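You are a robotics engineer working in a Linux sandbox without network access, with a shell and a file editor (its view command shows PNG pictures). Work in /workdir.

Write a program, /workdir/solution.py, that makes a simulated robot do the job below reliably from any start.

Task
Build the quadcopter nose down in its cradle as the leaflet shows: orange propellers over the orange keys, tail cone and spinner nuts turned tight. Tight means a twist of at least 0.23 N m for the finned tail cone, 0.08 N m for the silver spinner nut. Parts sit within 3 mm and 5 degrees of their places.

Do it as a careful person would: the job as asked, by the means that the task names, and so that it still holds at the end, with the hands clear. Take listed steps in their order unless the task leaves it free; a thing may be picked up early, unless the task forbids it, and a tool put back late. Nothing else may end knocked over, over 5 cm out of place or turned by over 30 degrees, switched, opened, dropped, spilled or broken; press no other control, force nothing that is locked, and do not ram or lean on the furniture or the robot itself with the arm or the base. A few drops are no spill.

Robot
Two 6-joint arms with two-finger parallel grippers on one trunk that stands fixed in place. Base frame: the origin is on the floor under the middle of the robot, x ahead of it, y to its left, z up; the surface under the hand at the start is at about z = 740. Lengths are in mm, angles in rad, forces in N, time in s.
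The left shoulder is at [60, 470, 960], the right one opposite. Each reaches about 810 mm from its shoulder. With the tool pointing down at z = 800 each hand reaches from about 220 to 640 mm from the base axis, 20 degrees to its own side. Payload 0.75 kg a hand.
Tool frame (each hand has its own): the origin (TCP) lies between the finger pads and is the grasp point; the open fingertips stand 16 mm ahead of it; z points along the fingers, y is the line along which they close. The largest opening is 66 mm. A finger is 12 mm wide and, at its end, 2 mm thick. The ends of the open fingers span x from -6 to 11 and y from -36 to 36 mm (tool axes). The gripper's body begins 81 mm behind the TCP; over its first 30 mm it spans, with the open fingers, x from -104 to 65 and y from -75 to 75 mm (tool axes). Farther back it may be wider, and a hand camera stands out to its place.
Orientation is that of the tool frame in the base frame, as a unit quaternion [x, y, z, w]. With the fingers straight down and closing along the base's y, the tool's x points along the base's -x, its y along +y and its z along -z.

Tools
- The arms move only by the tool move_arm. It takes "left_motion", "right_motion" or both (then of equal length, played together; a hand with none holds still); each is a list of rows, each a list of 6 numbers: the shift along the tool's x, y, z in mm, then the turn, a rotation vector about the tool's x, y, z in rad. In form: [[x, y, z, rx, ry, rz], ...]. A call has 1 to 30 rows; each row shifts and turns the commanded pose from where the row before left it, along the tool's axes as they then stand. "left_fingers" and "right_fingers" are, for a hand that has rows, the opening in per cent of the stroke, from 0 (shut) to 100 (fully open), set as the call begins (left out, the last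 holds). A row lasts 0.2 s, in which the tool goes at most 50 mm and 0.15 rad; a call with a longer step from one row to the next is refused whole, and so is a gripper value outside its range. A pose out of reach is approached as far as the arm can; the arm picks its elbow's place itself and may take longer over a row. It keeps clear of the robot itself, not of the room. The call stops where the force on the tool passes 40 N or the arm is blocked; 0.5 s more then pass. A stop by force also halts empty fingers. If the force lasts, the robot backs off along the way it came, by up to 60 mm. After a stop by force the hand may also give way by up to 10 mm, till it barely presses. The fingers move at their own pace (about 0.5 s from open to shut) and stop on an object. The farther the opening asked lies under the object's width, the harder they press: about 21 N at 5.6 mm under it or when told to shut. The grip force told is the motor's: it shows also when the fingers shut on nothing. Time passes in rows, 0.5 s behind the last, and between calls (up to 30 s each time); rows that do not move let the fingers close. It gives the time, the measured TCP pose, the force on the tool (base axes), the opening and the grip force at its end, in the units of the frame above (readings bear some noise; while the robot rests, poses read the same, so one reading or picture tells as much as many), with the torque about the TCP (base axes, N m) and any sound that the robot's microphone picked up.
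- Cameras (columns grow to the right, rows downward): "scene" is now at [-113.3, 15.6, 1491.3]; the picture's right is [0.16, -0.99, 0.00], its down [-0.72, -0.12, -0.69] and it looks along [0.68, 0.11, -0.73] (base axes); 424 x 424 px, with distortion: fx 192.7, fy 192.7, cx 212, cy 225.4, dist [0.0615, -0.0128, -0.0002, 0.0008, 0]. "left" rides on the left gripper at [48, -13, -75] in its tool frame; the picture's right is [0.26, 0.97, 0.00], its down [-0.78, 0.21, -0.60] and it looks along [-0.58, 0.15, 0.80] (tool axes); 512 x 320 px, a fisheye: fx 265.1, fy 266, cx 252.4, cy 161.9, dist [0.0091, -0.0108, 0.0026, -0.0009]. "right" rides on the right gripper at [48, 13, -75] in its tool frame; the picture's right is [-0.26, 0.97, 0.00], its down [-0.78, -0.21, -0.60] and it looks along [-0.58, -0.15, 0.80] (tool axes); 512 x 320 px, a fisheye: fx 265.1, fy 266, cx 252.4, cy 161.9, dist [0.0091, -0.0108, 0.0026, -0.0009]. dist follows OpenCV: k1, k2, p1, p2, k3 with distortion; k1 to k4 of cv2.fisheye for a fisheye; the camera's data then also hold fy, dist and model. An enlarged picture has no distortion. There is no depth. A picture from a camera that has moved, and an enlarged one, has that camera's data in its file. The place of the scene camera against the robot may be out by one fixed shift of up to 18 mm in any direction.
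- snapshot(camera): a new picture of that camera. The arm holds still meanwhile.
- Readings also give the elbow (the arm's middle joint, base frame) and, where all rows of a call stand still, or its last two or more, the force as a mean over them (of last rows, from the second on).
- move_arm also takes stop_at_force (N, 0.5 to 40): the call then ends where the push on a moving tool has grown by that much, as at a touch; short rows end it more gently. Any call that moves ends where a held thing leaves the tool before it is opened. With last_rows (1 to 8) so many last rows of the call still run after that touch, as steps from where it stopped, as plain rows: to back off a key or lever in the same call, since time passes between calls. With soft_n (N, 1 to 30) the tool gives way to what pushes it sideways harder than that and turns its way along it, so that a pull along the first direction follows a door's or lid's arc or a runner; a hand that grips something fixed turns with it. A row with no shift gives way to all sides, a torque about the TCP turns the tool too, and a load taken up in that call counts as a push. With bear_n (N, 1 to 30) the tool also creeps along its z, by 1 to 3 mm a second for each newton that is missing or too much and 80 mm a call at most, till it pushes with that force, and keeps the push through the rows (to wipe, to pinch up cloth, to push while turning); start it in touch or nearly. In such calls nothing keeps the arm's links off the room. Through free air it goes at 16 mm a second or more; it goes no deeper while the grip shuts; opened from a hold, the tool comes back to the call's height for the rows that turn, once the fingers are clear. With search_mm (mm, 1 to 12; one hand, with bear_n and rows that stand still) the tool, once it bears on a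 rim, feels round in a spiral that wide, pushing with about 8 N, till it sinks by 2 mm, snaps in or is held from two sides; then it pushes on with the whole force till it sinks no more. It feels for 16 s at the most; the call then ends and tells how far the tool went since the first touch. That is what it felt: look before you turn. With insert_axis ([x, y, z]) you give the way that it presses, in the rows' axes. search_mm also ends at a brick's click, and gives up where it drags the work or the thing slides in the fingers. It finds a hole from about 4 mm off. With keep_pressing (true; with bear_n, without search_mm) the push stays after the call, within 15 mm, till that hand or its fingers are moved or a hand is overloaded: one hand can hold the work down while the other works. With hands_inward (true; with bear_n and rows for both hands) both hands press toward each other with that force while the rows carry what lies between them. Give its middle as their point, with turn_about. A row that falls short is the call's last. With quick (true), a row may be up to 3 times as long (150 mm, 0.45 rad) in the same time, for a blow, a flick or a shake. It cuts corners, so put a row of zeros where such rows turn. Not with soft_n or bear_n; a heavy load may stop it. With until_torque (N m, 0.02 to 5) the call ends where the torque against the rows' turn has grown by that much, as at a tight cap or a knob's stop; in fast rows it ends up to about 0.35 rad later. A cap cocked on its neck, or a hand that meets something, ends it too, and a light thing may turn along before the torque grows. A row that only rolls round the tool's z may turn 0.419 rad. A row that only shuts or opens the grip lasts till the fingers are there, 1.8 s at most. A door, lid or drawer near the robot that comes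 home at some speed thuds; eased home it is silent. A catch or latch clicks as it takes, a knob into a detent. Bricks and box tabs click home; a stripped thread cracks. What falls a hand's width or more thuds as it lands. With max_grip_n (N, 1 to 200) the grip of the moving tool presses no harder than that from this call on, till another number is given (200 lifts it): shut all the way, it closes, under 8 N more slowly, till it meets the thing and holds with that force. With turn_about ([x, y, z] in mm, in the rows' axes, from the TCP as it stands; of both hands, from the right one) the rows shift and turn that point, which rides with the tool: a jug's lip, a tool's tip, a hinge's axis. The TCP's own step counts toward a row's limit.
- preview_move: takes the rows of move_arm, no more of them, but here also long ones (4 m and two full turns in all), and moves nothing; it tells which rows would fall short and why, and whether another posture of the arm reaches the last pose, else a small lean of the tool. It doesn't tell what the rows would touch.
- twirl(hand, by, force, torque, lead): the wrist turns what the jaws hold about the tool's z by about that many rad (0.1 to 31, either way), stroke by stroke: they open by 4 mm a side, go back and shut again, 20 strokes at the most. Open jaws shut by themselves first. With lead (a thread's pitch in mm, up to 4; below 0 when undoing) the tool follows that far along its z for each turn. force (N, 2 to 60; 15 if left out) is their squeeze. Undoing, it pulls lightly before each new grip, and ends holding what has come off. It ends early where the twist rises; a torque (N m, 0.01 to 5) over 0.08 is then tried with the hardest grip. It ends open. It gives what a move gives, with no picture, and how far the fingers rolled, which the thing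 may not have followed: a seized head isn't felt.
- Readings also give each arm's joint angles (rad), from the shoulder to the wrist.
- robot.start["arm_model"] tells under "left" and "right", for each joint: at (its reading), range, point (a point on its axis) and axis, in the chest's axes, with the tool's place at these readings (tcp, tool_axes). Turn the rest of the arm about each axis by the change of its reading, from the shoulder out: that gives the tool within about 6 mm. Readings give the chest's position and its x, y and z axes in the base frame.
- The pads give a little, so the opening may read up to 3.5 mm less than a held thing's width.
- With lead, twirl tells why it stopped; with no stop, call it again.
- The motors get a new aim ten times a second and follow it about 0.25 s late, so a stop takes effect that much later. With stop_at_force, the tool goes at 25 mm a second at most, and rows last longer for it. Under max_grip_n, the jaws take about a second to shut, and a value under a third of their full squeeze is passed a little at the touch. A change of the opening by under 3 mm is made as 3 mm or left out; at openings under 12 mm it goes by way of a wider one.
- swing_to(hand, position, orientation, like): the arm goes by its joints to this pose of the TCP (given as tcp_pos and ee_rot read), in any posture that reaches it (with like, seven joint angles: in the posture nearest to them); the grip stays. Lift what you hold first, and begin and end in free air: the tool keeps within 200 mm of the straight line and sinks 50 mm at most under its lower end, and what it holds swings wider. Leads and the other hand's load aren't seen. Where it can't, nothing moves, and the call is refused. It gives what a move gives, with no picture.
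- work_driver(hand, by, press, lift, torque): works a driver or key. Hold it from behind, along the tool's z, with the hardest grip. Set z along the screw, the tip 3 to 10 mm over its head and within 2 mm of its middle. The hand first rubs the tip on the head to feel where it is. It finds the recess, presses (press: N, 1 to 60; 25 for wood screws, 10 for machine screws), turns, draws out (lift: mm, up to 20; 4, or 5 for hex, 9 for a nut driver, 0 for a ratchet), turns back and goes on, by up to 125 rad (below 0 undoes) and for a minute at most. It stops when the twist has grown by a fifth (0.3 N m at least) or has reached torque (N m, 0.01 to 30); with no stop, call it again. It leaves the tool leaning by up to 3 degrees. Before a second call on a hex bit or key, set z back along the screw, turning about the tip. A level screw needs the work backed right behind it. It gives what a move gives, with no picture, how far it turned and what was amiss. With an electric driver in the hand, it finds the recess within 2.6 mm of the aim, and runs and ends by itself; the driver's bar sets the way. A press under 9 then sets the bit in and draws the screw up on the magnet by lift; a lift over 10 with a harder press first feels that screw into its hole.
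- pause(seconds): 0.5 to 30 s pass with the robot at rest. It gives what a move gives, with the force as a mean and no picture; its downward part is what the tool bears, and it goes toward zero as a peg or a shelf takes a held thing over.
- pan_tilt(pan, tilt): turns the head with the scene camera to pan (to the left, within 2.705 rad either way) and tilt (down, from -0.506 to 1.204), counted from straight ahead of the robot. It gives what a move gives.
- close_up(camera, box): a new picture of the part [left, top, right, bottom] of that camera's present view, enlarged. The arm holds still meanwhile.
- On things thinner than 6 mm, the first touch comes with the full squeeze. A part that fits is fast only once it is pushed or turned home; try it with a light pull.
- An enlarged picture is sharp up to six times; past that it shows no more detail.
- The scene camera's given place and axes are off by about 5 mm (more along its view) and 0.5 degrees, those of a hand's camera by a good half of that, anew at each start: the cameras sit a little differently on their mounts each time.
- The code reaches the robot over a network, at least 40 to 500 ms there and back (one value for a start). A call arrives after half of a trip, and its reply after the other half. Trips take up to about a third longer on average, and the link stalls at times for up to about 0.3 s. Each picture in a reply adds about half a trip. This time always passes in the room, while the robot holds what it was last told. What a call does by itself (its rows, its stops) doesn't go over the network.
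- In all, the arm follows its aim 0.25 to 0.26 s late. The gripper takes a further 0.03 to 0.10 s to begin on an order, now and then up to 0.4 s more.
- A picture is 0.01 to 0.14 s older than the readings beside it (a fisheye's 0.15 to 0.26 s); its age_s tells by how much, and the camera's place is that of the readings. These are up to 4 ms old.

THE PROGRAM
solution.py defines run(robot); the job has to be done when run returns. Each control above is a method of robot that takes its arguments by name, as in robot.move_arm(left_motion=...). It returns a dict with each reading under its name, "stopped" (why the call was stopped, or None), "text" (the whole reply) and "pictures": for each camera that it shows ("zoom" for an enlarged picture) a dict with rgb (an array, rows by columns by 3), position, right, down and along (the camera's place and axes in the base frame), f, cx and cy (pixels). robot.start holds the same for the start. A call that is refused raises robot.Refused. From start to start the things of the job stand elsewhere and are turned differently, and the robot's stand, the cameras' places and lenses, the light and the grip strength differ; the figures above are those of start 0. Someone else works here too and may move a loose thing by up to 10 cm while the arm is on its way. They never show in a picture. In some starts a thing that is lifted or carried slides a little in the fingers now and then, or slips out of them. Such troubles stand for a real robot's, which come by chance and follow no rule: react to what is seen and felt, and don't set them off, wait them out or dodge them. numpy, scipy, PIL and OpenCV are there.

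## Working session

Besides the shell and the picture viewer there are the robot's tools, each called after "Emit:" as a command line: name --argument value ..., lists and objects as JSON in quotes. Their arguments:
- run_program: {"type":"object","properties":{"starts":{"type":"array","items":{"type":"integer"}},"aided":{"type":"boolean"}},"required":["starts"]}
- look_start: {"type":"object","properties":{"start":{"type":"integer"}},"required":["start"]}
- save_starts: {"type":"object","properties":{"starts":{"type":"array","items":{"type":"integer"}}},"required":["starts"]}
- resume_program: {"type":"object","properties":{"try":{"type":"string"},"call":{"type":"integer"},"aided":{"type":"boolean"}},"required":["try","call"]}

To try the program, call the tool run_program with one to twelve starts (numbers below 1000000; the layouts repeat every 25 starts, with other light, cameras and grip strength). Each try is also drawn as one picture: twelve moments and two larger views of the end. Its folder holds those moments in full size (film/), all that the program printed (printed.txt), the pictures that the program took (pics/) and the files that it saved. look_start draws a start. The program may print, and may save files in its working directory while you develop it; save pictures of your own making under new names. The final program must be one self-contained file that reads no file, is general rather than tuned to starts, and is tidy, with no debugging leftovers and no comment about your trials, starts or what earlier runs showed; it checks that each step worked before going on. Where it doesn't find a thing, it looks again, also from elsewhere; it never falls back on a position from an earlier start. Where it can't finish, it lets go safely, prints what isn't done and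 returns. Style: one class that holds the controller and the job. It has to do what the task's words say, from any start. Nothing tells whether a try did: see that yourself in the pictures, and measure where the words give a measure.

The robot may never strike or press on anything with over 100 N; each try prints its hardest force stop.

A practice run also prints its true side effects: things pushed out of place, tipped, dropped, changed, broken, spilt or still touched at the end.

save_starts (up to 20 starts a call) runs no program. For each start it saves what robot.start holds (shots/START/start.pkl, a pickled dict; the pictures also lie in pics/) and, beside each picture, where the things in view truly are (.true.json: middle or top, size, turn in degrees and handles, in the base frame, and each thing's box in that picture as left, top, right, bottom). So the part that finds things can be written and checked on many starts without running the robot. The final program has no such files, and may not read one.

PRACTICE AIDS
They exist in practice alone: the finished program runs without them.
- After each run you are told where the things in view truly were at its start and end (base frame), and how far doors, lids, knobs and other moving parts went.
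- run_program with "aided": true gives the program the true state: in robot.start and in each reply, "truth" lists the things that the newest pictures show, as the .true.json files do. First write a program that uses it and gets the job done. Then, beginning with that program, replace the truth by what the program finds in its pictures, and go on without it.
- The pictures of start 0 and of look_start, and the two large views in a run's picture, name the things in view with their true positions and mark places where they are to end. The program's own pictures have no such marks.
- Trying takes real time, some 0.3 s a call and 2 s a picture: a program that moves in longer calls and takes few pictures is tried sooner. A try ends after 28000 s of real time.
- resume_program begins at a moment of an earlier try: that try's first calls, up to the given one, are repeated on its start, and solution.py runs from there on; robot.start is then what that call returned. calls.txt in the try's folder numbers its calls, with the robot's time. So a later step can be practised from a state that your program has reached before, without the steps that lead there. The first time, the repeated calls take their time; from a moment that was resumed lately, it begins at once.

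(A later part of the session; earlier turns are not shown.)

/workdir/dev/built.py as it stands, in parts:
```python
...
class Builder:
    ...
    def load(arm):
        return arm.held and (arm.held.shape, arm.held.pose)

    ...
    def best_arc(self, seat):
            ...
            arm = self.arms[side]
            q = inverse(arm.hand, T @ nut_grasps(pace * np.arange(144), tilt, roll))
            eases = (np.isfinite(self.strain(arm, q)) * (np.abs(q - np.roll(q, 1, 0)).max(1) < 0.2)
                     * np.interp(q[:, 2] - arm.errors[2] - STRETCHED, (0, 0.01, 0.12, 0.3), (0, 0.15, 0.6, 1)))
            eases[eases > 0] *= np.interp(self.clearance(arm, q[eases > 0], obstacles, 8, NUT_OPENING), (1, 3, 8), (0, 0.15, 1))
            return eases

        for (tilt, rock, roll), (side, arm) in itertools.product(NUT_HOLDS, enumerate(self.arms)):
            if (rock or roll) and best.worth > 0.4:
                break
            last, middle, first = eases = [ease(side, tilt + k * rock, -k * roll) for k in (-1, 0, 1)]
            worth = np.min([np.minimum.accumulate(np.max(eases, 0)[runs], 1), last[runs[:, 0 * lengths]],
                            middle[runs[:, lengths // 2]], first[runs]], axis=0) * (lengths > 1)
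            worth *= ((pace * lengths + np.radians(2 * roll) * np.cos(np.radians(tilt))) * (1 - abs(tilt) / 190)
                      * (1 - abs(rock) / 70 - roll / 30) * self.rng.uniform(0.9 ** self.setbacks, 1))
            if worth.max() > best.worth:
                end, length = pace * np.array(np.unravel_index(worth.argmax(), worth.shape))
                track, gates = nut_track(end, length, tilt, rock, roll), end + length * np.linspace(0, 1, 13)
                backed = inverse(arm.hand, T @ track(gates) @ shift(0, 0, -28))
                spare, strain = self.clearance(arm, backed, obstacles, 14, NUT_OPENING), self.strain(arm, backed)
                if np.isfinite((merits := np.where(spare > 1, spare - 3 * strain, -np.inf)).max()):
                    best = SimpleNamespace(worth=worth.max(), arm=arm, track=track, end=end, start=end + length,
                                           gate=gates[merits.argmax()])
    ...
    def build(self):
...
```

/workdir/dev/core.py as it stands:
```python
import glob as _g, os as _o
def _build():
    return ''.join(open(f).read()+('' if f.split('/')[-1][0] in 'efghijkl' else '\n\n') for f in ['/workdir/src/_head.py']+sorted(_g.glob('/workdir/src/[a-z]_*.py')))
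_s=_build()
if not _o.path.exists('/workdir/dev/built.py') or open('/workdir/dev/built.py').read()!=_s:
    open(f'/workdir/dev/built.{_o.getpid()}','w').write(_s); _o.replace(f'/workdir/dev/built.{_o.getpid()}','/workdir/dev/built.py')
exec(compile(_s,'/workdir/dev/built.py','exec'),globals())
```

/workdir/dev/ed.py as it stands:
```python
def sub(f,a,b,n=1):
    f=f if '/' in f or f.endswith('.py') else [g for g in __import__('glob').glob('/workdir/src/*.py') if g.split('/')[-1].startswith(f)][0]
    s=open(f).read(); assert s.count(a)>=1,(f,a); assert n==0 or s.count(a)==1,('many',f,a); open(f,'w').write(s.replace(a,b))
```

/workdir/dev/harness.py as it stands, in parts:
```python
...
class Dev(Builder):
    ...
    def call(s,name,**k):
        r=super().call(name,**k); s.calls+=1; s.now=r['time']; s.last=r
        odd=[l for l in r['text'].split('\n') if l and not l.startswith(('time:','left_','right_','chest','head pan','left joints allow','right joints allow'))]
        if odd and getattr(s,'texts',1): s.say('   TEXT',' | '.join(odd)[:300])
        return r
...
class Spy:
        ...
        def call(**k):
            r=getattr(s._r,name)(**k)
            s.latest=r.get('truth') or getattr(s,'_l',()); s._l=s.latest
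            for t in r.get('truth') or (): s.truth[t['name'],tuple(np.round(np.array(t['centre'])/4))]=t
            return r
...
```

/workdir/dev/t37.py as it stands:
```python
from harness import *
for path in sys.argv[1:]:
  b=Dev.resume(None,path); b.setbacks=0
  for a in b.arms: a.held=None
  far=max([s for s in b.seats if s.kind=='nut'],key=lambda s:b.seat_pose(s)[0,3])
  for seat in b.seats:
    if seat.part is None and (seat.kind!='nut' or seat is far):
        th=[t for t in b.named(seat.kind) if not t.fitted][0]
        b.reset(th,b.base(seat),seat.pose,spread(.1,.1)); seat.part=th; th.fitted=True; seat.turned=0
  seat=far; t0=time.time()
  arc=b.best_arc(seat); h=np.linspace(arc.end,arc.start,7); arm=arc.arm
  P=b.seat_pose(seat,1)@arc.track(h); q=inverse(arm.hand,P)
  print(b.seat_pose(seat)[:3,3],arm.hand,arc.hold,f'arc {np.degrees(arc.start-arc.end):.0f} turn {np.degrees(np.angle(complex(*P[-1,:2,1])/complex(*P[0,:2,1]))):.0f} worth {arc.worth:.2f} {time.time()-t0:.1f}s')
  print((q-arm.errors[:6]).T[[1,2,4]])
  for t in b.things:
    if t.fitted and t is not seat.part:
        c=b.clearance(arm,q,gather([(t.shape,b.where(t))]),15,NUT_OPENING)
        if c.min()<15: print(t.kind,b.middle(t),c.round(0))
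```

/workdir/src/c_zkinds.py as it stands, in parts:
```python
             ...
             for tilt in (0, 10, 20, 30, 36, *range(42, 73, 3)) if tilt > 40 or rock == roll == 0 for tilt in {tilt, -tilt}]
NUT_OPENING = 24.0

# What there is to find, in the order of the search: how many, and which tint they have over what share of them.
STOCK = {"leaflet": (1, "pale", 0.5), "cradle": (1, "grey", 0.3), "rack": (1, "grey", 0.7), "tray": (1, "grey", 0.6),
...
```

```bash
cd /workdir/dev; export OPENBLAS_NUM_THREADS=1; python3 - <<'E'
from ed import sub
sub('k_',"""            worth *= ((pace * lengths + np.radians(2 * roll) * np.cos(np.radians(tilt))) * (1 - abs(tilt) / 190)
                      * (1 - abs(rock) / 70 - roll / 30) * self.rng.uniform(0.9 ** self.setbacks, 1))""",
"""            turns = pace * lengths + np.radians(2 * roll) * np.cos(np.radians(tilt))
            worth *= (np.maximum(turns - NUT_SLACK, turns / 20) * (1 - abs(tilt) / 190) * (1 - abs(rock) / 70 - roll / 30)
                      * self.rng.uniform(0.9 ** self.setbacks, 1))""")
sub('k_',"best.worth > 0.4:","best.worth > 0.3:")
sub('c_z',"NUT_OPENING = 24.0\n","NUT_OPENING = 24.0\nNUT_SLACK = 0.15      # by so much the shutting fingers may turn the nut back, onto its flats\n")
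sub('harness.py',"r=super().call(name,**k); s.calls+=1; s.now=r['time']; s.last=r","r=super().call(name,**k); s.calls+=1; s.now=r['time']; s.last=r\n        if s.now>getattr(s,'limit',3600): raise KeyError('time')")
E
python3 t37.py ../runs/046_start13/ck_s12.pkl ../runs/045_start11/ck_s12.pkl ../runs/045_start3/ck_s12.pkl ../runs/045_start2/ck_s12.pkl; python3 - <<'E'
import json,glob
f=sorted(glob.glob('/workdir/shots/*/pics/*scene*.true.json'))[0]
for t in json.load(open(f)) if isinstance(json.load(open(f)),list) else json.load(open(f))['things']:
    if 'cradle' in t['name']: print(t)
E
```

```text
[648.2   42.86 948.94] left (69, -6, 4) arc 12 turn 16 worth 0.03 1.0s
[[1.1  1.05 1.02 0.98 0.96 0.94 0.92]
 [0.57 0.64 0.69 0.72 0.75 0.77 0.78]
 [1.   0.95 0.91 0.87 0.83 0.8  0.77]]
cone [542.6   44.84 960.22] [15. 15. 15. 13. 10.  8.  6.]
wing [611.87  44.39 915.14] [9. 9. 9. 9. 9. 9. 9.]
wing [542.74 114.12 916.15] [ 7. 11. 15. 15. 15. 15.  9.]
orange propeller [542.53 149.75 947.18] [ 7. 13. 15. 15. 15. 15. 10.]
white propeller [648.15  42.9  945.66] [1. 3. 4. 5. 5. 5. 5.]
[596.77  95.65 946.5 ] left (45, 0, 0) arc 42 turn 42 worth 0.45 0.2s
[[0.87 0.78 0.71 0.66 0.62 0.59 0.58]
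 [0.71 0.88 1.   1.09 1.16 1.21 1.23]
 [1.23 1.08 0.94 0.82 0.72 0.64 0.59]]
cone [491.23  97.17 958.69] [15. 15. 15. 12. 11. 10. 12.]
wing [491.27 166.7  914.43] [15. 15. 15. 15. 11. 10. 10.]
wing [559.93  96.44 913.23] [10. 10.  9. 10. 10. 10. 10.]
white propeller [597.12  95.89 942.83] [5. 5. 5. 6. 6. 5. 6.]
[594.75   2.36 947.99] right (-57, -9, 4) arc 35 turn 39 worth 0.25 0.7s
[[0.82 0.8  0.81 0.83 0.86 0.92 1.01]
 [0.81 0.87 0.9  0.89 0.86 0.78 0.65]
 [0.7  0.65 0.64 0.69 0.76 0.87 0.99]]
cone [488.76   1.34 960.93] [ 9.  4.  4.  8. 14. 15. 15.]
wing [557.83   2.41 914.79] [10. 10. 10. 10.  9.  9.  9.]
white propeller [595.14   2.59 944.18] [5. 5. 5. 5. 5. 5. 4.]
[593.61 104.92 948.79] left (-30, 0, 0) arc 42 turn 42 worth 0.45 0.2s
[[0.83 0.78 0.75 0.73 0.72 0.73 0.74]
 [0.65 0.74 0.79 0.83 0.84 0.84 0.82]
 [1.22 1.14 1.08 1.04 1.03 1.03 1.05]]
cone [487.91 104.64 960.02] [15. 15. 15. 11. 10.  9.  8.]
wing [557.14 104.93 915.1 ] [ 9. 10. 10. 10. 10. 10. 10.]
white propeller [593.42 104.74 945.61] [6. 6. 6. 6. 6. 6. 6.]
```

```bash
cd /workdir; free -m; nproc; cat /sys/fs/cgroup/memory.max 2>/dev/null; for d in runs/045_start*; do echo $d $(stat -c '%y' $d/fits/1.jpg | cut -c12-19) $(stat -c '%y' $d/log.txt | cut -c12-19) $(tail -1 $d/log.txt | cut -c1-80); done; df -h /workdir | tail -1; du -sh runs
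```

```text
               total        used        free      shared  buff/cache   available
Mem:            3984         372        3476          13         396        3611
Swap:              0           0           0
2
runs/045_start11 16:50:09 17:50:06 [3046s cpu210 c1692] CHECKPOINT fail 547 MB
runs/045_start13 16:51:09 17:34:33 [2364s cpu181 c1829] CHECKPOINT fail 505 MB
runs/045_start14 16:51:05 17:52:34 [2979s cpu172 c1810] fit 771 scene cone q0.85 n341 d0.8/-2.4 r0.7
runs/045_start2 16:50:44 17:49:55 [2872s cpu192 c1798] fit 798 scene cone q0.80 n282 d1.5/-3.1 r0.9
runs/045_start21 16:50:43 17:23:26 [1530s cpu214 c1100] CHECKPOINT fail 497 MB
runs/045_start3 16:51:05 17:32:30 [1914s cpu180 c1353] CHECKPOINT fail 469 MB
runs/045_start4 16:51:06 18:04:09 [3577s cpu210 c2025] fit 844 scene cone q0.75 n264 d5.0/-1.9 r2.4
runs/045_start9 16:50:14 17:49:46 [2741s cpu224 c1758] fit 784 scene cone q0.79 n297 d2.5/-1.4 r1.1
/dev/vda        252G  7.1G   75G   9% /
5.5G	runs
```

```bash
cd /workdir; cat > solution.py <<'E'
import sys; sys.path.insert(0,'/workdir/dev')
from harness import *
@guarded
def run(robot,box):
    b=Dev(robot); box.append(b); b.in_row=5; b.most=14; b.limit=3900; b.build()
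E
(nohup sh -c 'while true; do echo $(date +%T) $(free -m | sed -n 2p | cut -c15-) $(ps -eo rss,comm | grep python | cut -c1-7 | tr -d " " | sed "s/...$//"); sleep 20; done' > /tmp/mem.log 2>&1 &) ; cp -r src /tmp/src_run47
```

```text
(no output)
```

Emit:
run_program --starts '[13,21,11,3,10,20,22,23]' --aided true

```text
start 13: the program ran to its end; ended at 1730 s after 1352 calls; force stops 0; side effects: tq nut0 is still touched; picture: runs/047_start13/film.png
truly, at the start (base frame, mm): keyed fuselage middle [610.0, -175.0, 832.0], turned -90.0 degrees; green slim pack middle [612.0, -352.0, 776.0], turned 105.0 degrees; round controller middle [467.0, -72.0, 753.0], turned -67.0 degrees; motor wing middle [409.0, 372.0, 759.0], turned -15.0 degrees; orange propeller middle [480.0, -175.0, 761.0], turned -70.0 degrees; motor wing middle [363.0, 93.0, 775.0], turned 99.0 degrees; white propeller middle [480.0, -282.0, 761.0], turned -70.0 degrees; motor wing middle [625.0, 366.0, 766.0], turned -171.0 degrees; orange propeller middle [530.0, -175.0, 761.0], turned -70.0 degrees; motor wing middle [446.0, 201.0, 775.0], turned -178.0 degrees; white propeller middle [530.0, -282.0, 761.0], turned -70.0 degrees; finned tail cone middle [635.0, -20.0, 775.0], turned 26.0 degrees; silver spinner nut middle [449.0, -432.0, 749.0], turned -37.0 degrees; silver spinner nut middle [319.0, -331.0, 749.0], turned 86.0 degrees; silver spinner nut middle [312.0, -156.0, 749.0], turned -173.0 degrees; craft parts holder middle [510.0, -250.0, 752.0], turned -90.0 degrees
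truly, at the end (base frame, mm): keyed fuselage middle [540.0, 50.0, 838.0], turned -91.0 degrees; motor wing middle [539.0, -20.0, 915.0], turned -91.0 degrees; orange propeller middle [542.0, 156.0, 944.0], turned 151.0 degrees; motor wing middle [542.0, 119.0, 914.0], turned 89.0 degrees; white propeller middle [645.0, 47.0, 946.0], turned 134.0 degrees; motor wing middle [471.0, 51.0, 915.0], turned 179.0 degrees; orange propeller middle [539.0, -56.0, 944.0], turned -135.0 degrees; motor wing middle [610.0, 48.0, 915.0], turned -2.0 degrees; white propeller middle [435.0, 51.0, 944.0], turned -122.0 degrees; finned tail cone middle [541.0, 50.0, 959.0], turned 14.0 degrees; silver spinner nut middle [645.0, 47.0, 963.0], turned 36.0 degrees; silver spinner nut middle [319.0, -331.0, 749.0], turned 86.0 degrees; silver spinner nut middle [532.0, -53.0, 749.0], turned -10.0 degrees; silver spinner nut middle [312.0, -156.0, 749.0], turned -173.0 degrees; leaflet middle [840.0, 76.0, 873.0], turned -91.0 degrees; craft parts holder middle [510.0, -250.0, 752.0], turned -90.0 degrees
Setback: the wing is not where it was.
Setback: the pack jams.
Setback: the cone is not where it was.
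)(seat)
    ~~~~~~~~~~~~~~~~~~~~~~~~~~~~~~~~~~~~~~~~~~~~~~~~~~~~~~~~~~~~~~~~~~~~~~~~~~~~^^^^^^
  File "/workdir/dev/built.py", line 2523, in screw_nut
    self.twist_nut(seat)
    ~~~~~~~~~~~~~~^^^^^^
  File "/workdir/dev/built.py", line 2502, in twist_nut
    running += [twist] * (left > 2.5)
               ~~~~~~~~^~~~~~~~~~~~~~
TypeError: can't multiply sequence by non-int of type 'numpy.bool'

start 21: the program ran to its end; ended at 2406 s after 1614 calls; force stops 1, the hardest at 40 N; side effects: tq nut1 is still touched; picture: runs/047_start21/film.png
truly, at the start (base frame, mm): keyed fuselage middle [616.0, -189.0, 832.0], turned -89.0 degrees; green slim pack middle [401.0, -197.0, 776.0], turned -35.0 degrees; round controller middle [576.0, -85.0, 753.0], turned 68.0 degrees; motor wing middle [456.0, 401.0, 757.0], turned -93.0 degrees; orange propeller middle [486.0, -191.0, 761.0], turned -69.0 degrees; motor wing middle [644.0, 187.0, 775.0], turned -102.0 degrees; white propeller middle [487.0, -298.0, 761.0], turned -69.0 degrees; motor wing middle [614.0, 453.0, 778.0], turned -133.0 degrees; orange propeller middle [536.0, -190.0, 761.0], turned -69.0 degrees; motor wing middle [505.0, 195.0, 775.0], turned 123.0 degrees; white propeller middle [537.0, -297.0, 761.0], turned -69.0 degrees; finned tail cone middle [681.0, -350.0, 779.0], turned -124.0 degrees; silver spinner nut middle [365.0, -419.0, 749.0], turned 48.0 degrees; silver spinner nut middle [478.0, -429.0, 749.0], turned 135.0 degrees; silver spinner nut middle [423.0, -97.0, 749.0], turned -41.0 degrees; silver spinner nut middle [435.0, -13.0, 749.0], turned 52.0 degrees
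truly, at the end (base frame, mm): keyed fuselage middle [540.0, 50.0, 838.0], turned -91.0 degrees; green slim pack middle [540.0, 51.0, 885.0], turned 90.0 degrees; motor wing middle [470.0, 51.0, 914.0], turned 179.0 degrees; orange propeller middle [538.0, -55.0, 945.0], turned -135.0 degrees; motor wing middle [539.0, -19.0, 915.0], turned -91.0 degrees; white propeller middle [434.0, 52.0, 944.0], turned -150.0 degrees; motor wing middle [541.0, 120.0, 914.0], turned 89.0 degrees; orange propeller middle [541.0, 156.0, 944.0], turned 150.0 degrees; motor wing middle [609.0, 48.0, 916.0], turned -3.0 degrees; white propeller middle [644.0, 46.0, 946.0], turned 116.0 degrees; finned tail cone middle [539.0, 51.0, 959.0], turned -165.0 degrees; silver spinner nut middle [365.0, -419.0, 749.0], turned 48.0 degrees; silver spinner nut middle [644.0, 46.0, 964.0], turned -167.0 degrees; silver spinner nut middle [423.0, -97.0, 749.0], turned -41.0 degrees; silver spinner nut middle [435.0, -13.0, 749.0], turned 52.0 degrees; leaflet middle [804.0, -36.0, 873.0], turned -89.0 degrees
Setback: the fingers do not come round the wing.
Setback: the fuselage jams.
Setback: the pack jams.
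Setback: the pack jams.
Setback: the pack jams.
Setback: the right arm was stopped: stopped in row 17 (right hand): the held thing left the tool; the commanded pose is now the measured one.
Setback: the pack jams.
)(seat)
    ~~~~~~~~~~~~~~~~~~~~~~~~~~~~~~~~~~~~~~~~~~~~~~~~~~~~~~~~~~~~~~~~~~~~~~~~~~~~^^^^^^
  File "/workdir/dev/built.py", line 2523, in screw_nut
    self.twist_nut(seat)
    ~~~~~~~~~~~~~~^^^^^^
  File "/workdir/dev/built.py", line 2502, in twist_nut
    running += [twist] * (left > 2.5)
               ~~~~~~~~^~~~~~~~~~~~~~
TypeError: can't multiply sequence by non-int of type 'numpy.bool'

start 11: the program ran to its end; ended at 1623 s after 1121 calls; force stops 0; side effects: tq nut1 is still touched; picture: runs/047_start11/film.png
truly, at the start (base frame, mm): keyed fuselage middle [594.0, -106.0, 832.0], turned -90.0 degrees; green slim pack middle [342.0, 77.0, 770.0], turned 38.0 degrees; round controller middle [349.0, -10.0, 753.0], turned -109.0 degrees; motor wing middle [561.0, 247.0, 775.0], turned -2.0 degrees; orange propeller middle [464.0, -105.0, 761.0], turned -70.0 degrees; motor wing middle [346.0, 339.0, 777.0], turned -64.0 degrees; white propeller middle [464.0, -212.0, 761.0], turned -70.0 degrees; motor wing middle [554.0, 495.0, 777.0], turned 56.0 degrees; orange propeller middle [514.0, -105.0, 761.0], turned -70.0 degrees; motor wing middle [580.0, 175.0, 775.0], turned 142.0 degrees; white propeller middle [514.0, -212.0, 761.0], turned -70.0 degrees; finned tail cone middle [646.0, -312.0, 778.0], turned 72.0 degrees; silver spinner nut middle [361.0, 220.0, 749.0], turned -163.0 degrees; silver spinner nut middle [265.0, -343.0, 749.0], turned -41.0 degrees; silver spinner nut middle [374.0, -383.0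, 749.0], turned 38.0 degrees; craft parts holder middle [494.0, -180.0, 752.0], turned -90.0 degrees
truly, at the end (base frame, mm): keyed fuselage middle [490.0, 100.0, 838.0], turned -90.0 degrees; green slim pack middle [491.0, 101.0, 885.0], turned 0.0 degrees; round controller middle [492.0, 101.0, 929.0], turned -90.0 degrees; motor wing middle [492.0, 31.0, 915.0], turned -90.0 degrees; orange propeller middle [493.0, -5.0, 945.0], turned -134.0 degrees; motor wing middle [492.0, 170.0, 914.0], turned 90.0 degrees; white propeller middle [386.0, 101.0, 946.0], turned -121.0 degrees; motor wing middle [422.0, 101.0, 916.0], turned 180.0 degrees; orange propeller middle [492.0, 206.0, 944.0], turned 151.0 degrees; motor wing middle [561.0, 101.0, 914.0], turned 1.0 degrees; white propeller middle [597.0, 102.0, 943.0], turned -31.0 degrees; finned tail cone middle [492.0, 101.0, 959.0], turned 61.0 degrees; silver spinner nut middle [361.0, 220.0, 749.0], turned -163.0 degrees; silver spinner nut middle [597.0, 102.0, 960.0], turned 112.0 degrees; silver spinner nut middle [265.0, -343.0, 749.0], turned -41.0 degrees; silver spinner nut middle [374.0, -383.0, 749.0], turned 38.0 degrees
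Setback: the left arm does not reach.
)(seat)
    ~~~~~~~~~~~~~~~~~~~~~~~~~~~~~~~~~~~~~~~~~~~~~~~~~~~~~~~~~~~~~~~~~~~~~~~~~~~~^^^^^^
  File "/workdir/dev/built.py", line 2523, in screw_nut
    self.twist_nut(seat)
    ~~~~~~~~~~~~~~^^^^^^
  File "/workdir/dev/built.py", line 2502, in twist_nut
    running += [twist] * (left > 2.5)
               ~~~~~~~~^~~~~~~~~~~~~~
TypeError: can't multiply sequence by non-int of type 'numpy.bool'

start 3: the program ran to its end; ended at 1236 s after 993 calls; force stops 0; side effects: tq nut2 is still touched; picture: runs/047_start3/film.png
truly, at the start (base frame, mm): keyed fuselage middle [566.0, -198.0, 832.0], turned -89.0 degrees; green slim pack middle [487.0, -476.0, 770.0], turned 175.0 degrees; round controller middle [312.0, -363.0, 757.0], turned 75.0 degrees; motor wing middle [356.0, 328.0, 777.0], turned -174.0 degrees; orange propeller middle [436.0, -199.0, 761.0], turned -69.0 degrees; motor wing middle [335.0, 9.0, 775.0], turned -95.0 degrees; white propeller middle [437.0, -306.0, 761.0], turned -69.0 degrees; motor wing middle [546.0, 124.0, 775.0], turned 79.0 degrees; orange propeller middle [486.0, -198.0, 761.0], turned -69.0 degrees; motor wing middle [403.0, 152.0, 775.0], turned 15.0 degrees; white propeller middle [487.0, -305.0, 761.0], turned -69.0 degrees; finned tail cone middle [629.0, -324.0, 779.0], turned -118.0 degrees; silver spinner nut middle [417.0, 90.0, 749.0], turned 42.0 degrees; silver spinner nut middle [346.0, -113.0, 749.0], turned 167.0 degrees; silver spinner nut middle [335.0, -160.0, 755.0], turned 102.0 degrees; craft parts holder middle [466.0, -274.0, 752.0], turned -89.0 degrees
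truly, at the end (base frame, mm): keyed fuselage middle [490.0, 0.0, 838.0], turned -90.0 degrees; green slim pack middle [490.0, 1.0, 885.0], turned -90.0 degrees; round controller middle [490.0, 1.0, 929.0], turned -90.0 degrees; motor wing middle [490.0, -69.0, 915.0], turned -90.0 degrees; orange propeller middle [491.0, 107.0, 943.0], turned -148.0 degrees; motor wing middle [560.0, 1.0, 915.0], turned 0.0 degrees; white propeller middle [385.0, 1.0, 945.0], turned 59.0 degrees; motor wing middle [490.0, 70.0, 914.0], turned 90.0 degrees; orange propeller middle [490.0, -104.0, 945.0], turned 166.0 degrees; motor wing middle [421.0, 1.0, 915.0], turned -180.0 degrees; white propeller middle [596.0, 1.0, 945.0], turned 44.0 degrees; finned tail cone middle [491.0, 1.0, 959.0], turned -165.0 degrees; silver spinner nut middle [417.0, 90.0, 749.0], turned 42.0 degrees; silver spinner nut middle [346.0, -113.0, 749.0], turned 167.0 degrees; silver spinner nut middle [596.0, 2.0, 962.0], turned -60.0 degrees; silver spinner nut middle [335.0, -160.0, 755.0], turned 102.0 degrees
)(seat)
    ~~~~~~~~~~~~~~~~~~~~~~~~~~~~~~~~~~~~~~~~~~~~~~~~~~~~~~~~~~~~~~~~~~~~~~~~~~~~^^^^^^
  File "/workdir/dev/built.py", line 2523, in screw_nut
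    self.twist_nut(seat)
    ~~~~~~~~~~~~~~^^^^^^
  File "/workdir/dev/built.py", line 2502, in twist_nut
    running += [twist] * (left > 2.5)
               ~~~~~~~~^~~~~~~~~~~~~~
TypeError: can't multiply sequence by non-int of type 'numpy.bool'

start 10: the program ran to its end; ended at 1413 s after 941 calls; force stops 0; side effects: tq nut0 is still touched; picture: runs/047_start10/film.png
truly, at the start (base frame, mm): keyed fuselage middle [510.0, 25.0, 832.0], turned -90.0 degrees; green slim pack middle [303.0, 51.0, 776.0], turned 159.0 degrees; round controller middle [390.0, -221.0, 753.0], turned -62.0 degrees; motor wing middle [540.0, 430.0, 775.0], turned -8.0 degrees; orange propeller middle [380.0, 25.0, 761.0], turned -70.0 degrees; motor wing middle [394.0, 575.0, 758.0], turned -148.0 degrees; white propeller middle [380.0, -82.0, 761.0], turned -70.0 degrees; motor wing middle [546.0, 336.0, 775.0], turned -11.0 degrees; orange propeller middle [430.0, 25.0, 761.0], turned -70.0 degrees; motor wing middle [330.0, 415.0, 775.0], turned 118.0 degrees; white propeller middle [430.0, -82.0, 761.0], turned -70.0 degrees; finned tail cone middle [293.0, 158.0, 775.0], turned -131.0 degrees; silver spinner nut middle [482.0, -37.0, 755.0], turned -138.0 degrees; silver spinner nut middle [381.0, 139.0, 749.0], turned 101.0 degrees; craft parts holder middle [410.0, -50.0, 752.0], turned -90.0 degrees; wing holder middle [438.0, 586.0, 755.0], turned -71.0 degrees
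truly, at the end (base frame, mm): keyed fuselage middle [440.0, 250.0, 838.0], turned 90.0 degrees; green slim pack middle [440.0, 249.0, 884.0], turned -90.0 degrees; round controller middle [439.0, 250.0, 929.0], turned 0.0 degrees; motor wing middle [439.0, 180.0, 914.0], turned -90.0 degrees; orange propeller middle [438.0, 144.0, 944.0], turned -44.0 degrees; motor wing middle [370.0, 250.0, 914.0], turned 180.0 degrees; white propeller middle [545.0, 248.0, 944.0], turned -18.0 degrees; motor wing middle [509.0, 249.0, 914.0], turned -1.0 degrees; orange propeller middle [440.0, 355.0, 944.0], turned -14.0 degrees; motor wing middle [440.0, 319.0, 915.0], turned 90.0 degrees; white propeller middle [334.0, 251.0, 944.0], turned -32.0 degrees; finned tail cone middle [440.0, 250.0, 959.0], turned -165.0 degrees; silver spinner nut middle [545.0, 248.0, 961.0], turned 170.0 degrees; silver spinner nut middle [482.0, -37.0, 755.0], turned -138.0 degrees; silver spinner nut middle [381.0, 139.0, 749.0], turned 101.0 degrees; silver spinner nut middle [548.0, 236.0, 749.0], turned -92.0 degrees
)(seat)
    ~~~~~~~~~~~~~~~~~~~~~~~~~~~~~~~~~~~~~~~~~~~~~~~~~~~~~~~~~~~~~~~~~~~~~~~~~~~~^^^^^^
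  File "/workdir/dev/built.py", line 2523, in screw_nut
    self.twist_nut(seat)
    ~~~~~~~~~~~~~~^^^^^^
  File "/workdir/dev/built.py", line 2502, in twist_nut
    running += [twist] * (left > 2.5)
               ~~~~~~~~^~~~~~~~~~~~~~
TypeError: can't multiply sequence by non-int of type 'numpy.bool'

start 20: the program ran to its end; ended at 990 s after 937 calls; force stops 0; side effects: tq battery on the floor; picture: runs/047_start20/film.png
truly, at the start (base frame, mm): keyed fuselage middle [560.0, -125.0, 832.0], turned -90.0 degrees; green slim pack middle [500.0, -20.0, 770.0], turned -55.0 degrees; round controller middle [315.0, -388.0, 753.0], turned 23.0 degrees; motor wing middle [316.0, 252.0, 775.0], turned -162.0 degrees; orange propeller middle [430.0, -125.0, 761.0], turned -70.0 degrees; motor wing middle [406.0, 177.0, 778.0], turned 162.0 degrees; white propeller middle [430.0, -232.0, 761.0], turned -70.0 degrees; motor wing middle [639.0, 334.0, 775.0], turned -97.0 degrees; orange propeller middle [480.0, -125.0, 761.0], turned -70.0 degrees; motor wing middle [602.0, 189.0, 775.0], turned -7.0 degrees; white propeller middle [480.0, -232.0, 761.0], turned -70.0 degrees; finned tail cone middle [439.0, -431.0, 775.0], turned 116.0 degrees; silver spinner nut middle [316.0, -5.0, 749.0], turned -107.0 degrees; silver spinner nut middle [401.0, 18.0, 749.0], turned -20.0 degrees; silver spinner nut middle [546.0, -269.0, 755.0], turned 97.0 degrees; silver spinner nut middle [651.0, -174.0, 749.0], turned -139.0 degrees
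truly, at the end (base frame, mm): keyed fuselage middle [490.0, 100.0, 838.0], turned -90.0 degrees; green slim pack middle [54.0, 460.0, 15.0], turned 137.0 degrees; round controller middle [315.0, -388.0, 753.0], turned 23.0 degrees; motor wing middle [491.0, 169.0, 915.0], turned 90.0 degrees; orange propeller middle [430.0, -125.0, 761.0], turned -70.0 degrees; motor wing middle [491.0, 30.0, 914.0], turned -90.0 degrees; white propeller middle [430.0, -232.0, 761.0], turned -70.0 degrees; motor wing middle [421.0, 100.0, 916.0], turned 180.0 degrees; orange propeller middle [480.0, -125.0, 761.0], turned -70.0 degrees; motor wing middle [560.0, 99.0, 914.0], turned 0.0 degrees; white propeller middle [480.0, -232.0, 761.0], turned -70.0 degrees; finned tail cone middle [439.0, -431.0, 775.0], turned 116.0 degrees; silver spinner nut middle [316.0, -5.0, 749.0], turned -107.0 degrees; silver spinner nut middle [401.0, 18.0, 749.0], turned -20.0 degrees; silver spinner nut middle [546.0, -269.0, 755.0], turned 97.0 degrees; silver spinner nut middle [651.0, -174.0, 749.0], turned -139.0 degrees
Setback: the left arm does not reach.
Setback: the pack jams.
Setback: the pack jams.
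Setback: the pack jams.
Setback: the pack jams.
Setback: the right arm does not reach.
Setback: the right arm was stopped: stopped in row 10 (right hand): the held thing left the tool; the commanded pose is now the measured one.
~~~~~~~~~~~~^^^^^^^^^^^^^^
  File "/workdir/dev/built.py", line 2682, in attempt
    self.troubled(error)  # DEV
    ~~~~~~~~~~~~~^^^^^^^
  File "/workdir/dev/harness.py", line 78, in troubled
    if s.ntr>getattr(s,'most',25) or s.setbacks>=getattr(s,'in_row',9): raise KeyError('stop')
                                                                        ^^^^^^^^^^^^^^^^^^^^^^
KeyError: 'stop'

start 22: the program ran to its end; ended at 1298 s after 1042 calls; force stops 0; side effects: tq nut2 is still touched; picture: runs/047_start22/film.png
truly, at the start (base frame, mm): keyed fuselage middle [513.0, -120.0, 832.0], turned -92.0 degrees; green slim pack middle [312.0, 85.0, 770.0], turned 13.0 degrees; round controller middle [543.0, -273.0, 759.0], turned -18.0 degrees; motor wing middle [472.0, 508.0, 777.0], turned 148.0 degrees; orange propeller middle [383.0, -116.0, 761.0], turned -72.0 degrees; motor wing middle [434.0, 330.0, 777.0], turned -86.0 degrees; white propeller middle [379.0, -223.0, 761.0], turned -72.0 degrees; motor wing middle [542.0, 241.0, 775.0], turned -19.0 degrees; orange propeller middle [433.0, -118.0, 761.0], turned -72.0 degrees; motor wing middle [382.0, 405.0, 763.0], turned 42.0 degrees; white propeller middle [429.0, -224.0, 761.0], turned -72.0 degrees; finned tail cone middle [429.0, -334.0, 778.0], turned -99.0 degrees; silver spinner nut middle [407.0, 143.0, 747.0], turned -82.0 degrees; silver spinner nut middle [552.0, -5.0, 749.0], turned -123.0 degrees; silver spinner nut middle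 [283.0, -205.0, 755.0], turned 74.0 degrees; silver spinner nut middle [350.0, -398.0, 749.0], turned 17.0 degrees
truly, at the end (base frame, mm): keyed fuselage middle [490.0, 100.0, 838.0], turned -90.0 degrees; green slim pack middle [490.0, 101.0, 885.0], turned -1.0 degrees; round controller middle [492.0, 101.0, 929.0], turned 180.0 degrees; motor wing middle [491.0, 31.0, 915.0], turned -90.0 degrees; orange propeller middle [492.0, -5.0, 945.0], turned 47.0 degrees; motor wing middle [492.0, 170.0, 914.0], turned 90.0 degrees; white propeller middle [598.0, 101.0, 942.0], turned 134.0 degrees; motor wing middle [561.0, 100.0, 913.0], turned 0.0 degrees; orange propeller middle [493.0, 206.0, 944.0], turned -29.0 degrees; motor wing middle [422.0, 101.0, 916.0], turned 180.0 degrees; white propeller middle [386.0, 101.0, 946.0], turned -121.0 degrees; finned tail cone middle [492.0, 101.0, 959.0], turned -15.0 degrees; silver spinner nut middle [407.0, 143.0, 747.0], turned -82.0 degrees; silver spinner nut middle [552.0, -5.0, 749.0], turned -123.0 degrees; silver spinner nut middle [598.0, 100.0, 959.0], turned 52.0 degrees; silver spinner nut middle [350.0, -398.0, 749.0], turned 17.0 degrees
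Setback: no hand can push the white propeller home.
)(seat)
    ~~~~~~~~~~~~~~~~~~~~~~~~~~~~~~~~~~~~~~~~~~~~~~~~~~~~~~~~~~~~~~~~~~~~~~~~~~~~^^^^^^
  File "/workdir/dev/built.py", line 2523, in screw_nut
    self.twist_nut(seat)
    ~~~~~~~~~~~~~~^^^^^^
  File "/workdir/dev/built.py", line 2502, in twist_nut
    running += [twist] * (left > 2.5)
               ~~~~~~~~^~~~~~~~~~~~~~
TypeError: can't multiply sequence by non-int of type 'numpy.bool'

start 23: the program ran to its end; ended at 1434 s after 1774 calls; force stops 0; side effects: tq controller is still touched; tq wing0 is still touched; picture: runs/047_start23/film.png
truly, at the start (base frame, mm): keyed fuselage middle [540.0, -173.0, 832.0], turned -95.0 degrees; green slim pack middle [604.0, -16.0, 770.0], turned 122.0 degrees; round controller middle [378.0, -362.0, 758.0], turned -127.0 degrees; motor wing middle [332.0, 373.0, 784.0], turned 59.0 degrees; orange propeller middle [411.0, -163.0, 761.0], turned -75.0 degrees; motor wing middle [373.0, 489.0, 778.0], turned -54.0 degrees; white propeller middle [402.0, -269.0, 761.0], turned -75.0 degrees; motor wing middle [598.0, 178.0, 775.0], turned -77.0 degrees; orange propeller middle [460.0, -167.0, 761.0], turned -75.0 degrees; motor wing middle [686.0, 363.0, 775.0], turned -169.0 degrees; white propeller middle [452.0, -273.0, 761.0], turned -75.0 degrees; finned tail cone middle [686.0, -213.0, 775.0], turned -9.0 degrees; silver spinner nut middle [416.0, -44.0, 749.0], turned -88.0 degrees; silver spinner nut middle [362.0, -6.0, 749.0], turned 38.0 degrees; silver spinner nut middle [457.0, -3.0, 749.0], turned 100.0 degrees; silver spinner nut middle [363.0, 47.0, 749.0], turned 147.0 degrees
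truly, at the end (base frame, mm): keyed fuselage middle [490.0, 100.0, 838.0], turned -89.0 degrees; round controller middle [491.0, 99.0, 934.0], turned 91.0 degrees; motor wing middle [492.0, 29.0, 913.0], turned -89.0 degrees; orange propeller middle [411.0, -163.0, 761.0], turned -75.0 degrees; motor wing middle [560.0, 100.0, 914.0], turned 1.0 degrees; white propeller middle [402.0, -269.0, 761.0], turned -75.0 degrees; motor wing middle [489.0, 168.0, 916.0], turned 91.0 degrees; orange propeller middle [460.0, -167.0, 761.0], turned -75.0 degrees; motor wing middle [421.0, 97.0, 915.0], turned -179.0 degrees; white propeller middle [452.0, -273.0, 761.0], turned -75.0 degrees; finned tail cone middle [686.0, -213.0, 775.0], turned -9.0 degrees; silver spinner nut middle [416.0, -44.0, 749.0], turned -88.0 degrees; silver spinner nut middle [362.0, -6.0, 749.0], turned 38.0 degrees; silver spinner nut middle [457.0, -3.0, 749.0], turned 100.0 degrees; silver spinner nut middle [363.0, 47.0, 749.0], turned 147.0 degrees; leaflet middle [773.0, 77.0, 873.0], turned -87.0 degrees
Setback: the pack jams.
Setback: the controller does not go in.
Setback: the controller does not go in.
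Setback: the controller jams.
Setback: the controller does not go in.
Setback: the controller jams.
Setback: the controller jams.
~~~~~~~~~~~~^^^^^^^^^^^^^^
  File "/workdir/dev/built.py", line 2682, in attempt
    self.troubled(error)  # DEV
    ~~~~~~~~~~~~~^^^^^^^
  File "/workdir/dev/harness.py", line 78, in troubled
    if s.ntr>getattr(s,'most',25) or s.setbacks>=getattr(s,'in_row',9): raise KeyError('stop')
                                                                        ^^^^^^^^^^^^^^^^^^^^^^
KeyError: 'stop'
```

```bash
cd /workdir; sort -k3 -n /tmp/mem.log | tail -3; tail -30 /tmp/mem.log | head -3; cat dev/log.sh; W=190 dev/log.sh 047_start20 | tail -75
```

```text
20:35:04 3984 2734 1071 13 439 1250 146 157 334 158 345 156 359 155 345 157 344 156 373 156 345 159 358
20:37:44 3984 2737 992 13 516 1247 146 158 335 154 293 154 361 154 347 153 292 157 499 157 347 161 360
20:39:05 3984 2819 875 13 551 1164 146 159 335 158 512 159 361 156 347 160 292 160 375 148 347 161 360
21:18:27 3984 686 3159 13 418 3298 146 161 337 163
21:18:47 3984 679 3173 13 411 3305 146 161 337
21:19:07 3984 677 3180 13 407 3307 146 161 337
#!/bin/bash
# log.sh RUNGLOB [all]
for f in /workdir/runs/$1*/log.txt; do echo "== $f"; if [ -n "$2" ]; then cat $f; else grep -v "^ *File\|^    \|  fit " $f; fi | cut -c1-${W:-190}; done
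[869s cpu92 c796]    oriented pack True
[869s cpu92 c798]    oriented pack None
[869s cpu92 c799] sunk pack [ 1.77 -1.68 69.62] rot [-0.11 -0.82 -0.07] [1.5, 2.0, 1.3] 29.0
[878s cpu92 c805]    lower left 21.5 lag 6.5
[878s cpu92 c806]    oriented pack True
[878s cpu93 c808]    oriented pack True
[878s cpu93 c810]    oriented pack None
[878s cpu93 c811] sunk pack [ 0.87 -0.85 52.01] rot [-0.04 -0.41 -0.09] [-1.0, -0.7, 0.1] 29.0
[881s cpu93 c812] SETBACK RuntimeError('the pack jams') push_in:2273 < fit:2288 < install:2612 < install:80 < advance:2692
[881s cpu93 c812] CHECKPOINT t4 551 MB
[890s cpu93 c816]    oriented pack True
[890s cpu94 c826] SEAT 13 pack [488.24 106.23 853.41]
[890s cpu94 c826] fetch right 1.008985321275549 False
[900s cpu94 c829]    oriented pack True
[900s cpu94 c832]    oriented pack True
[900s cpu94 c834]    oriented pack True
[905s cpu95 c836]    oriented pack None
[905s cpu95 c837] lined pack [ 3.32 -2.44 91.75] rot [-0.67 -2.68 -0.23] [1.6, 1.1, -1.5] 29.0
[907s cpu95 c841]    oriented pack True
[907s cpu95 c843]    oriented pack None
[910s cpu95 c845]    land pack [ 0.05 -0.31 67.99] rot [0.31 0.17 0.2 ] [5.2, 4.6, -2.5] 29.0
[913s cpu95 c848]    lower left -2.1 lag 0.6
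[913s cpu96 c849]    oriented pack True
[913s cpu96 c851]    oriented pack True
[913s cpu96 c853]    oriented pack True
[913s cpu96 c854] sunk pack [-0.06 -0.9  63.03] rot [0.17 0.34 0.12] [6.7, 6.1, -2.1] 29.0
[920s cpu96 c858]    lower left 14.9 lag 7.5
[920s cpu96 c859]    oriented pack True
[920s cpu97 c861]    oriented pack True
[920s cpu97 c863]    oriented pack None
[920s cpu97 c864] sunk pack [ 0.5  -1.14 45.47] rot [-0.17  0.04 -0.12] [1.4, 3.1, -1.9] 29.0
[927s cpu97 c868]    lower left 7.8 lag 8.7
[927s cpu97 c869]    oriented pack True
[927s cpu97 c871]    oriented pack True
[927s cpu97 c873]    oriented pack None
[927s cpu97 c874] sunk pack [-0.53 -1.01 38.19] rot [ 0.17 -0.1   0.04] [3.1, 3.0, -0.7] 29.0
[930s cpu97 c876]    lower left 9.7 lag 6.5
[930s cpu98 c877]    oriented pack True
[930s cpu98 c879]    oriented pack True
[930s cpu98 c881]    oriented pack True
[930s cpu98 c882] sunk pack [ 0.17 -1.01 40.07] rot [-0.05  0.16 -0.26] [-2.4, -1.5, -2.1] 29.0
[938s cpu98 c887]    lower left 6.8 lag 9.1
[938s cpu98 c888]    oriented pack True
[938s cpu98 c890]    oriented pack True
[938s cpu99 c892]    oriented pack None
[938s cpu99 c893] sunk pack [-0.14 -0.94 37.12] rot [-0.63  0.05  0.08] [1.5, 1.1, 0.7] 29.0
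[941s cpu99 c894] SETBACK RuntimeError('the pack jams') push_in:2273 < fit:2288 < install:2612 < install:80 < advance:2692
[941s cpu99 c894] CHECKPOINT t5 551 MB
[951s cpu99 c898]    oriented pack True
[951s cpu99 c908] SEAT 13 pack [488.22 105.96 853.24]
[951s cpu100 c908] fetch right 1.3772680939468662 False
[959s cpu100 c910]    oriented pack True
[959s cpu100 c913]    oriented pack True
[959s cpu100 c915]    oriented pack True
[964s cpu100 c917]    oriented pack True
[972s cpu101 c921]    oriented pack None
[972s cpu101 c922] lined pack [ 6.59  1.26 90.39] rot [ 0.01 -4.38 -0.34] [-2.5, -2.5, 0.0] 29.0
[972s cpu101 c922] SETBACK RuntimeError('the right arm does not reach') slide:1796 < land:2226 < enter:2249 < fit:2287 < install:2612 < install:80 < advance:2692
[972s cpu101 c922] CHECKPOINT t6 551 MB
[980s cpu101 c925]    oriented pack True
[980s cpu102 c935] SEAT 13 pack [487.77 106.01 853.39]
[980s cpu102 c935] fetch right inf False
[980s cpu104 c935]   swap 16.281788826021174 relay 2.8823759212765117
[989s cpu104 c936]    TEXT heard: thud, thud, thud | stopped in row 10 (right hand): the held thing left the tool; the commanded pose is now the measured one
[990s cpu104 c937] SETBACK RuntimeError('the right arm was stopped: stopped in row 10 (right hand): the held thing left the tool; the commanded pose is now the measured one') send:1653 < fol
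[990s cpu104 c937] CHECKPOINT t7 584 MB
Traceback (most recent call last):
RuntimeError: the right arm was stopped: stopped in row 10 (right hand): the held thing left the tool; the commanded pose is now the measured one

During handling of the above exception, another exception occurred:

Traceback (most recent call last):
KeyError: 'stop'

[990s cpu104 c937] CHECKPOINT fail 584 MB
```

```bash
cd /workdir; cat src/j_build.py
```

```text
    # ---- putting parts in place

    def base(self, seat):
        """The thing that bears the seat, or None while that is still to be fitted."""
        return seat.on.part if seat.on else self.cradle

    def seat_pose(self, seat, height=0.0):
        base = self.base(seat)
        return (self.where(base) if base else self.seat_pose(seat.on)) @ seat.pose @ shift(0, 0, height)

    def ideal_pose(self, seat):
        """Where the seat would be if no part had any play."""
        return (self.ideal_pose(seat.on) if seat.on else self.where(self.cradle)) @ seat.pose

    def standing(self, thing, seat):
        """How far the part's leading point is beside and above its place in the seat, and by how much the part leans."""
        D, lead = inv(self.seat_pose(seat)) @ self.where(thing), KINDS[thing.kind].lead
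        offset = apply(D, lead) - lead
        return SimpleNamespace(aside=offset[:2], off=np.hypot(*offset[:2]), height=offset[2], lean=np.arccos(min(D[2, 2], 1)))

    def tell(self, tag, thing, seat, arm=None):  # DEV
        D, s = inv(self.seat_pose(seat)) @ self.where(thing), self.standing(thing, seat)  # DEV
        self.say(tag, thing.kind, np.r_[s.aside, s.height], 'rot', 57.3 * rlog(D[:3, :3] @ rz(-np.round(np.arctan2(D[1, 0], D[0, 0]) / (np.pi / 2)) * np.pi / 2)), *([self.last[arm.hand + '_ft_force'], arm.opening] if arm else []))  # DEV

    def tool_for(self, arm, seat, height):
        return self.seat_pose(seat, height) @ inv(arm.held.pose)

    def best_spin(self, arm, seat):
        """What it costs to fit the part as the hand holds it, and which way round; a thread needs room for a first turn."""
        part = KINDS[seat.kind]
        spins = pose(rz(np.arange(part.spins) * 2 * np.pi / part.spins))
        costs = self.hold_costs(arm, self.seat_pose(seat, part.drop) @ spins @ inv(arm.held.pose), round(arm.grip_width),
                                part.stroke - part.drop + part.hover, self.obstacles(but=[arm.held]), 1)
        best = (costs + sum(np.minimum(np.roll(costs, k), 6) / (k + 2) for k in range(1, 4 * bool(part.pitch)))).argmin()
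        return costs[best], spins[best]

    def glance(self, thing, base, slack=None):
        """Looks at both from where the cameras are. Tells whether any of them found the first."""
        return any([self.look(camera, thing, base, slack=slack) for camera in (*(arm.camera for arm in self.arms), self.scene)])

    def shaken(self, thing):
        """A part of the craft, and those that bear it, may have moved within their play."""
        while thing is not None:
            self.loosen(thing, KINDS[thing.kind].play)
            thing = thing.parent

    def line_up(self, arm, seat):
        """Brings the held part above its seat, and the other hand's camera to watch."""
        thing, part, base = arm.held, KINDS[seat.kind], self.base(seat)
        self.reach(arm, self.tool_for(arm, seat, part.stroke + part.hover))
        seen = self.check_hold(arm)
        self.shaken(base)
        self.glance(base, thing)
        arm.way = [body for height in (part.stroke, part.drop) for back in (0, 45)
                   for body in self.bodies(arm, inverse(arm.hand, self.tool_for(arm, seat, height) @ shift(0, 0, -back)))]
        if not (self.inspect(thing, [self.other(arm)], base, 0.3, part.lead, self.slip(arm)) or seen):
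            raise Setback(f"the {thing.kind} is not seen in the hand")
        if not thing.oriented:
            raise Setback(f"the {thing.kind} is not seen to be the right way round")
        self.tell('lined', thing, seat, arm)  # DEV

    def land(self, arm, seat, aside):
        """Comes down to just above the seat's mouth, anew till the part stops in line with it, but for `aside`."""
        thing, part = arm.held, KINDS[seat.kind]
        for attempt in range(4):
            self.slide(arm, self.tool_for(arm, seat, part.stroke + 12), 5)
            if attempt == 0:
                self.glance(thing, self.base(seat))
            self.slide(arm, self.seat_pose(seat) @ shift(*aside, part.stroke + 5) @ inv(thing.pose), 2.5)
            self.tell('   land', thing, seat, arm)  # DEV
            if np.linalg.norm(self.standing(thing, seat).aside - aside) < 0.6 + 0.1 * attempt:
                break

    def sink(self, arm, seat, height):
        """Lowers the held part towards a height above its seat, and looks where both are then, for they give way."""
        lead = KINDS[seat.kind].lead
        self.lower(arm, apply(arm.held.pose, lead), apply(self.seat_pose(seat, height), lead)[2])
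        self.check_grip(arm)
        self.shaken(self.base(seat))
        seen = self.glance(arm.held, self.base(seat), self.slip(arm))
        self.tell('sunk', arm.held, seat, arm)  # DEV
        return seen

    def enter(self, arm, seat):
        """Pecks at the seat's mouth till the part is seen to be in it."""
        thing, part = arm.held, KINDS[seat.kind]
        way_in = min(part.stroke - part.drop, 5)
        for attempt in range(10):
            self.land(arm, seat, self.rng.normal(size=2) * min(0.2 * attempt, 0.7))
            seen = self.sink(arm, seat, part.stroke - min(way_in + 2.5, 6))
            stand = self.standing(thing, seat)
            if seen and stand.height < part.stroke - way_in / 2 and stand.off < 2.5:
                return
            self.nudge(arm, 18 * Z, 4)
            self.shaken(self.base(seat))
            self.glance(thing, self.base(seat), self.slip(arm))
        raise Setback(f"the {thing.kind} does not go in")

    def push_in(self, arm, seat):
        """Takes a part that has entered as deep as the hand can go; where it jams, it is eased and lined up anew."""
        thing, part = arm.held, KINDS[seat.kind]
        heights = np.linspace(part.drop if part.pitch else 0, part.drop, 9)
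        costs = self.hold_costs(arm, np.array([self.tool_for(arm, seat, height) for height in heights]),
                                round(arm.grip_width), 0, self.obstacles(but=[thing]), 0)
        goal = heights[(np.minimum(costs, 20 - heights / 4) + heights / 8).argmin()]
        for _ in range(4):
            if self.standing(thing, seat).height > goal + 0.7:
                self.sink(arm, seat, goal - 1)
            height = self.standing(thing, seat).height
            if height < max(goal + 3, part.drop + 1):
                return
            self.slide(arm, self.tool_for(arm, seat, min(height + 2, part.stroke - 2)), 2.5, free=False)
        raise Setback(f"the {thing.kind} jams")

    def take_seat(self, thing, seat):
        """From now on the part counts as one of the craft; it may have slid down as far as it goes."""
        part, stand = KINDS[seat.kind], self.standing(thing, seat)
        fall = np.clip(stand.height - part.drop * bool(part.pitch), 0, part.stroke)
        heading = gap(self.seat_pose(seat), self.where(thing))[5] * (part.spins > 4)
        self.reset(thing, self.base(seat), seat.pose @ pose(rz(heading), (0, 0, stand.height - fall)),
                   spread((0.3, 0.3, 0.7), (1, 1, 1 + 9 * (part.spins > 4))))
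        seat.part, seat.turned, seat.slack, thing.fitted = thing, -heading, spread((0.5, 0.5, 2 + fall / 2), 2), True

    def fit(self, thing, seat):
        arm = self.fetch(thing, seat)
        self.line_up(arm, seat)
        self.enter(arm, seat)
        self.push_in(arm, seat)
        if KINDS[seat.kind].pitch:
            self.first_turn(arm, seat)
        self.let_go(arm)
        self.take_seat(thing, seat)
        self.back_off(arm)
        arm.way = []

    def gauge(self, seat, within=0.5):
        """Measures how the part stands in its seat. One that is not in it counts as loose again, unless its thread holds it."""
        thing, part, base, held = seat.part, KINDS[seat.kind], self.base(seat), seat.turned > 2 * np.pi
        self.shaken(thing)
        self.loosen(thing, spread((0.2, 0.2, 1.5), 1))
        for slack, rise in [(seat.slack, 0)] * 2 if held else ((seat.slack, 0), (spread(7, 15), 0), (spread(7, 15), part.stroke)):
            thing.pose = thing.pose @ shift(0, 0, rise)
            if found := self.inspect(thing, self.arms, base, within, part.top, slack, dip=0.8 if thing.kind == "pack" else 0.35):
                break
            thing.pose = thing.pose @ shift(0, 0, -rise)
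        stand = self.standing(thing, seat)
        self.tell(f'gauge {found}', thing, seat)  # DEV
        if found is None and not held:
            raise Setback(f"the {thing.kind} cannot be seen in its seat")
        if not held and (not found or stand.off > 3 or stand.height > part.stroke):
            seat.part, seat.done, thing.fitted = None, False, False
            self.attach(thing, None) if found else self.forget(thing)
            raise Setback(f"the {thing.kind} is not in its seat")
        return stand

    def press(self, seat):
        """Pushes the part home with the shut fingertips."""
        thing, top = seat.part, np.array(KINDS[seat.kind].top)
        tools, above = self.seat_pose(seat) @ pokes(top), self.standing(thing, seat).height
        obstacles = self.obstacles(but=[thing], ghosts=[(thing.shape, self.seat_pose(seat, -2))])
        costs = np.array([self.hold_costs(arm, tools, -SPARE, above + 20, obstacles, 1) for arm in self.arms])
        if np.isinf(costs.min()):
            raise Setback(f"no hand can push the {thing.kind} home")
        side, i = np.unravel_index((costs + self.rng.uniform(0, 0.5, costs.shape)).argmin(), costs.shape)
        arm, spot = self.arms[side], apply(self.seat_pose(seat), top)
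        self.set_fingers(arm, 0)
        self.reach(arm, shift(0, 0, above + 20) @ tools[i])
        self.slide(arm, shift(0, 0, above + 5) @ tools[i], 4)
        self.lower(arm, apply(inv(tools[i]), spot), spot[2] - 3, 9)
        self.slide(arm, shift(0, 0, above + 20) @ tools[i])
        self.take_seat(thing, seat)

    def secure(self, seat):
        """Sees to it that the part is home."""
        for pushes in range(4):
            stand = self.gauge(seat)
            if stand.height < 1.2 + 0.3 * pushes and stand.lean < 0.07:
                return
            self.press(seat)
        raise Setback(f"the {seat.kind} does not go home")
```

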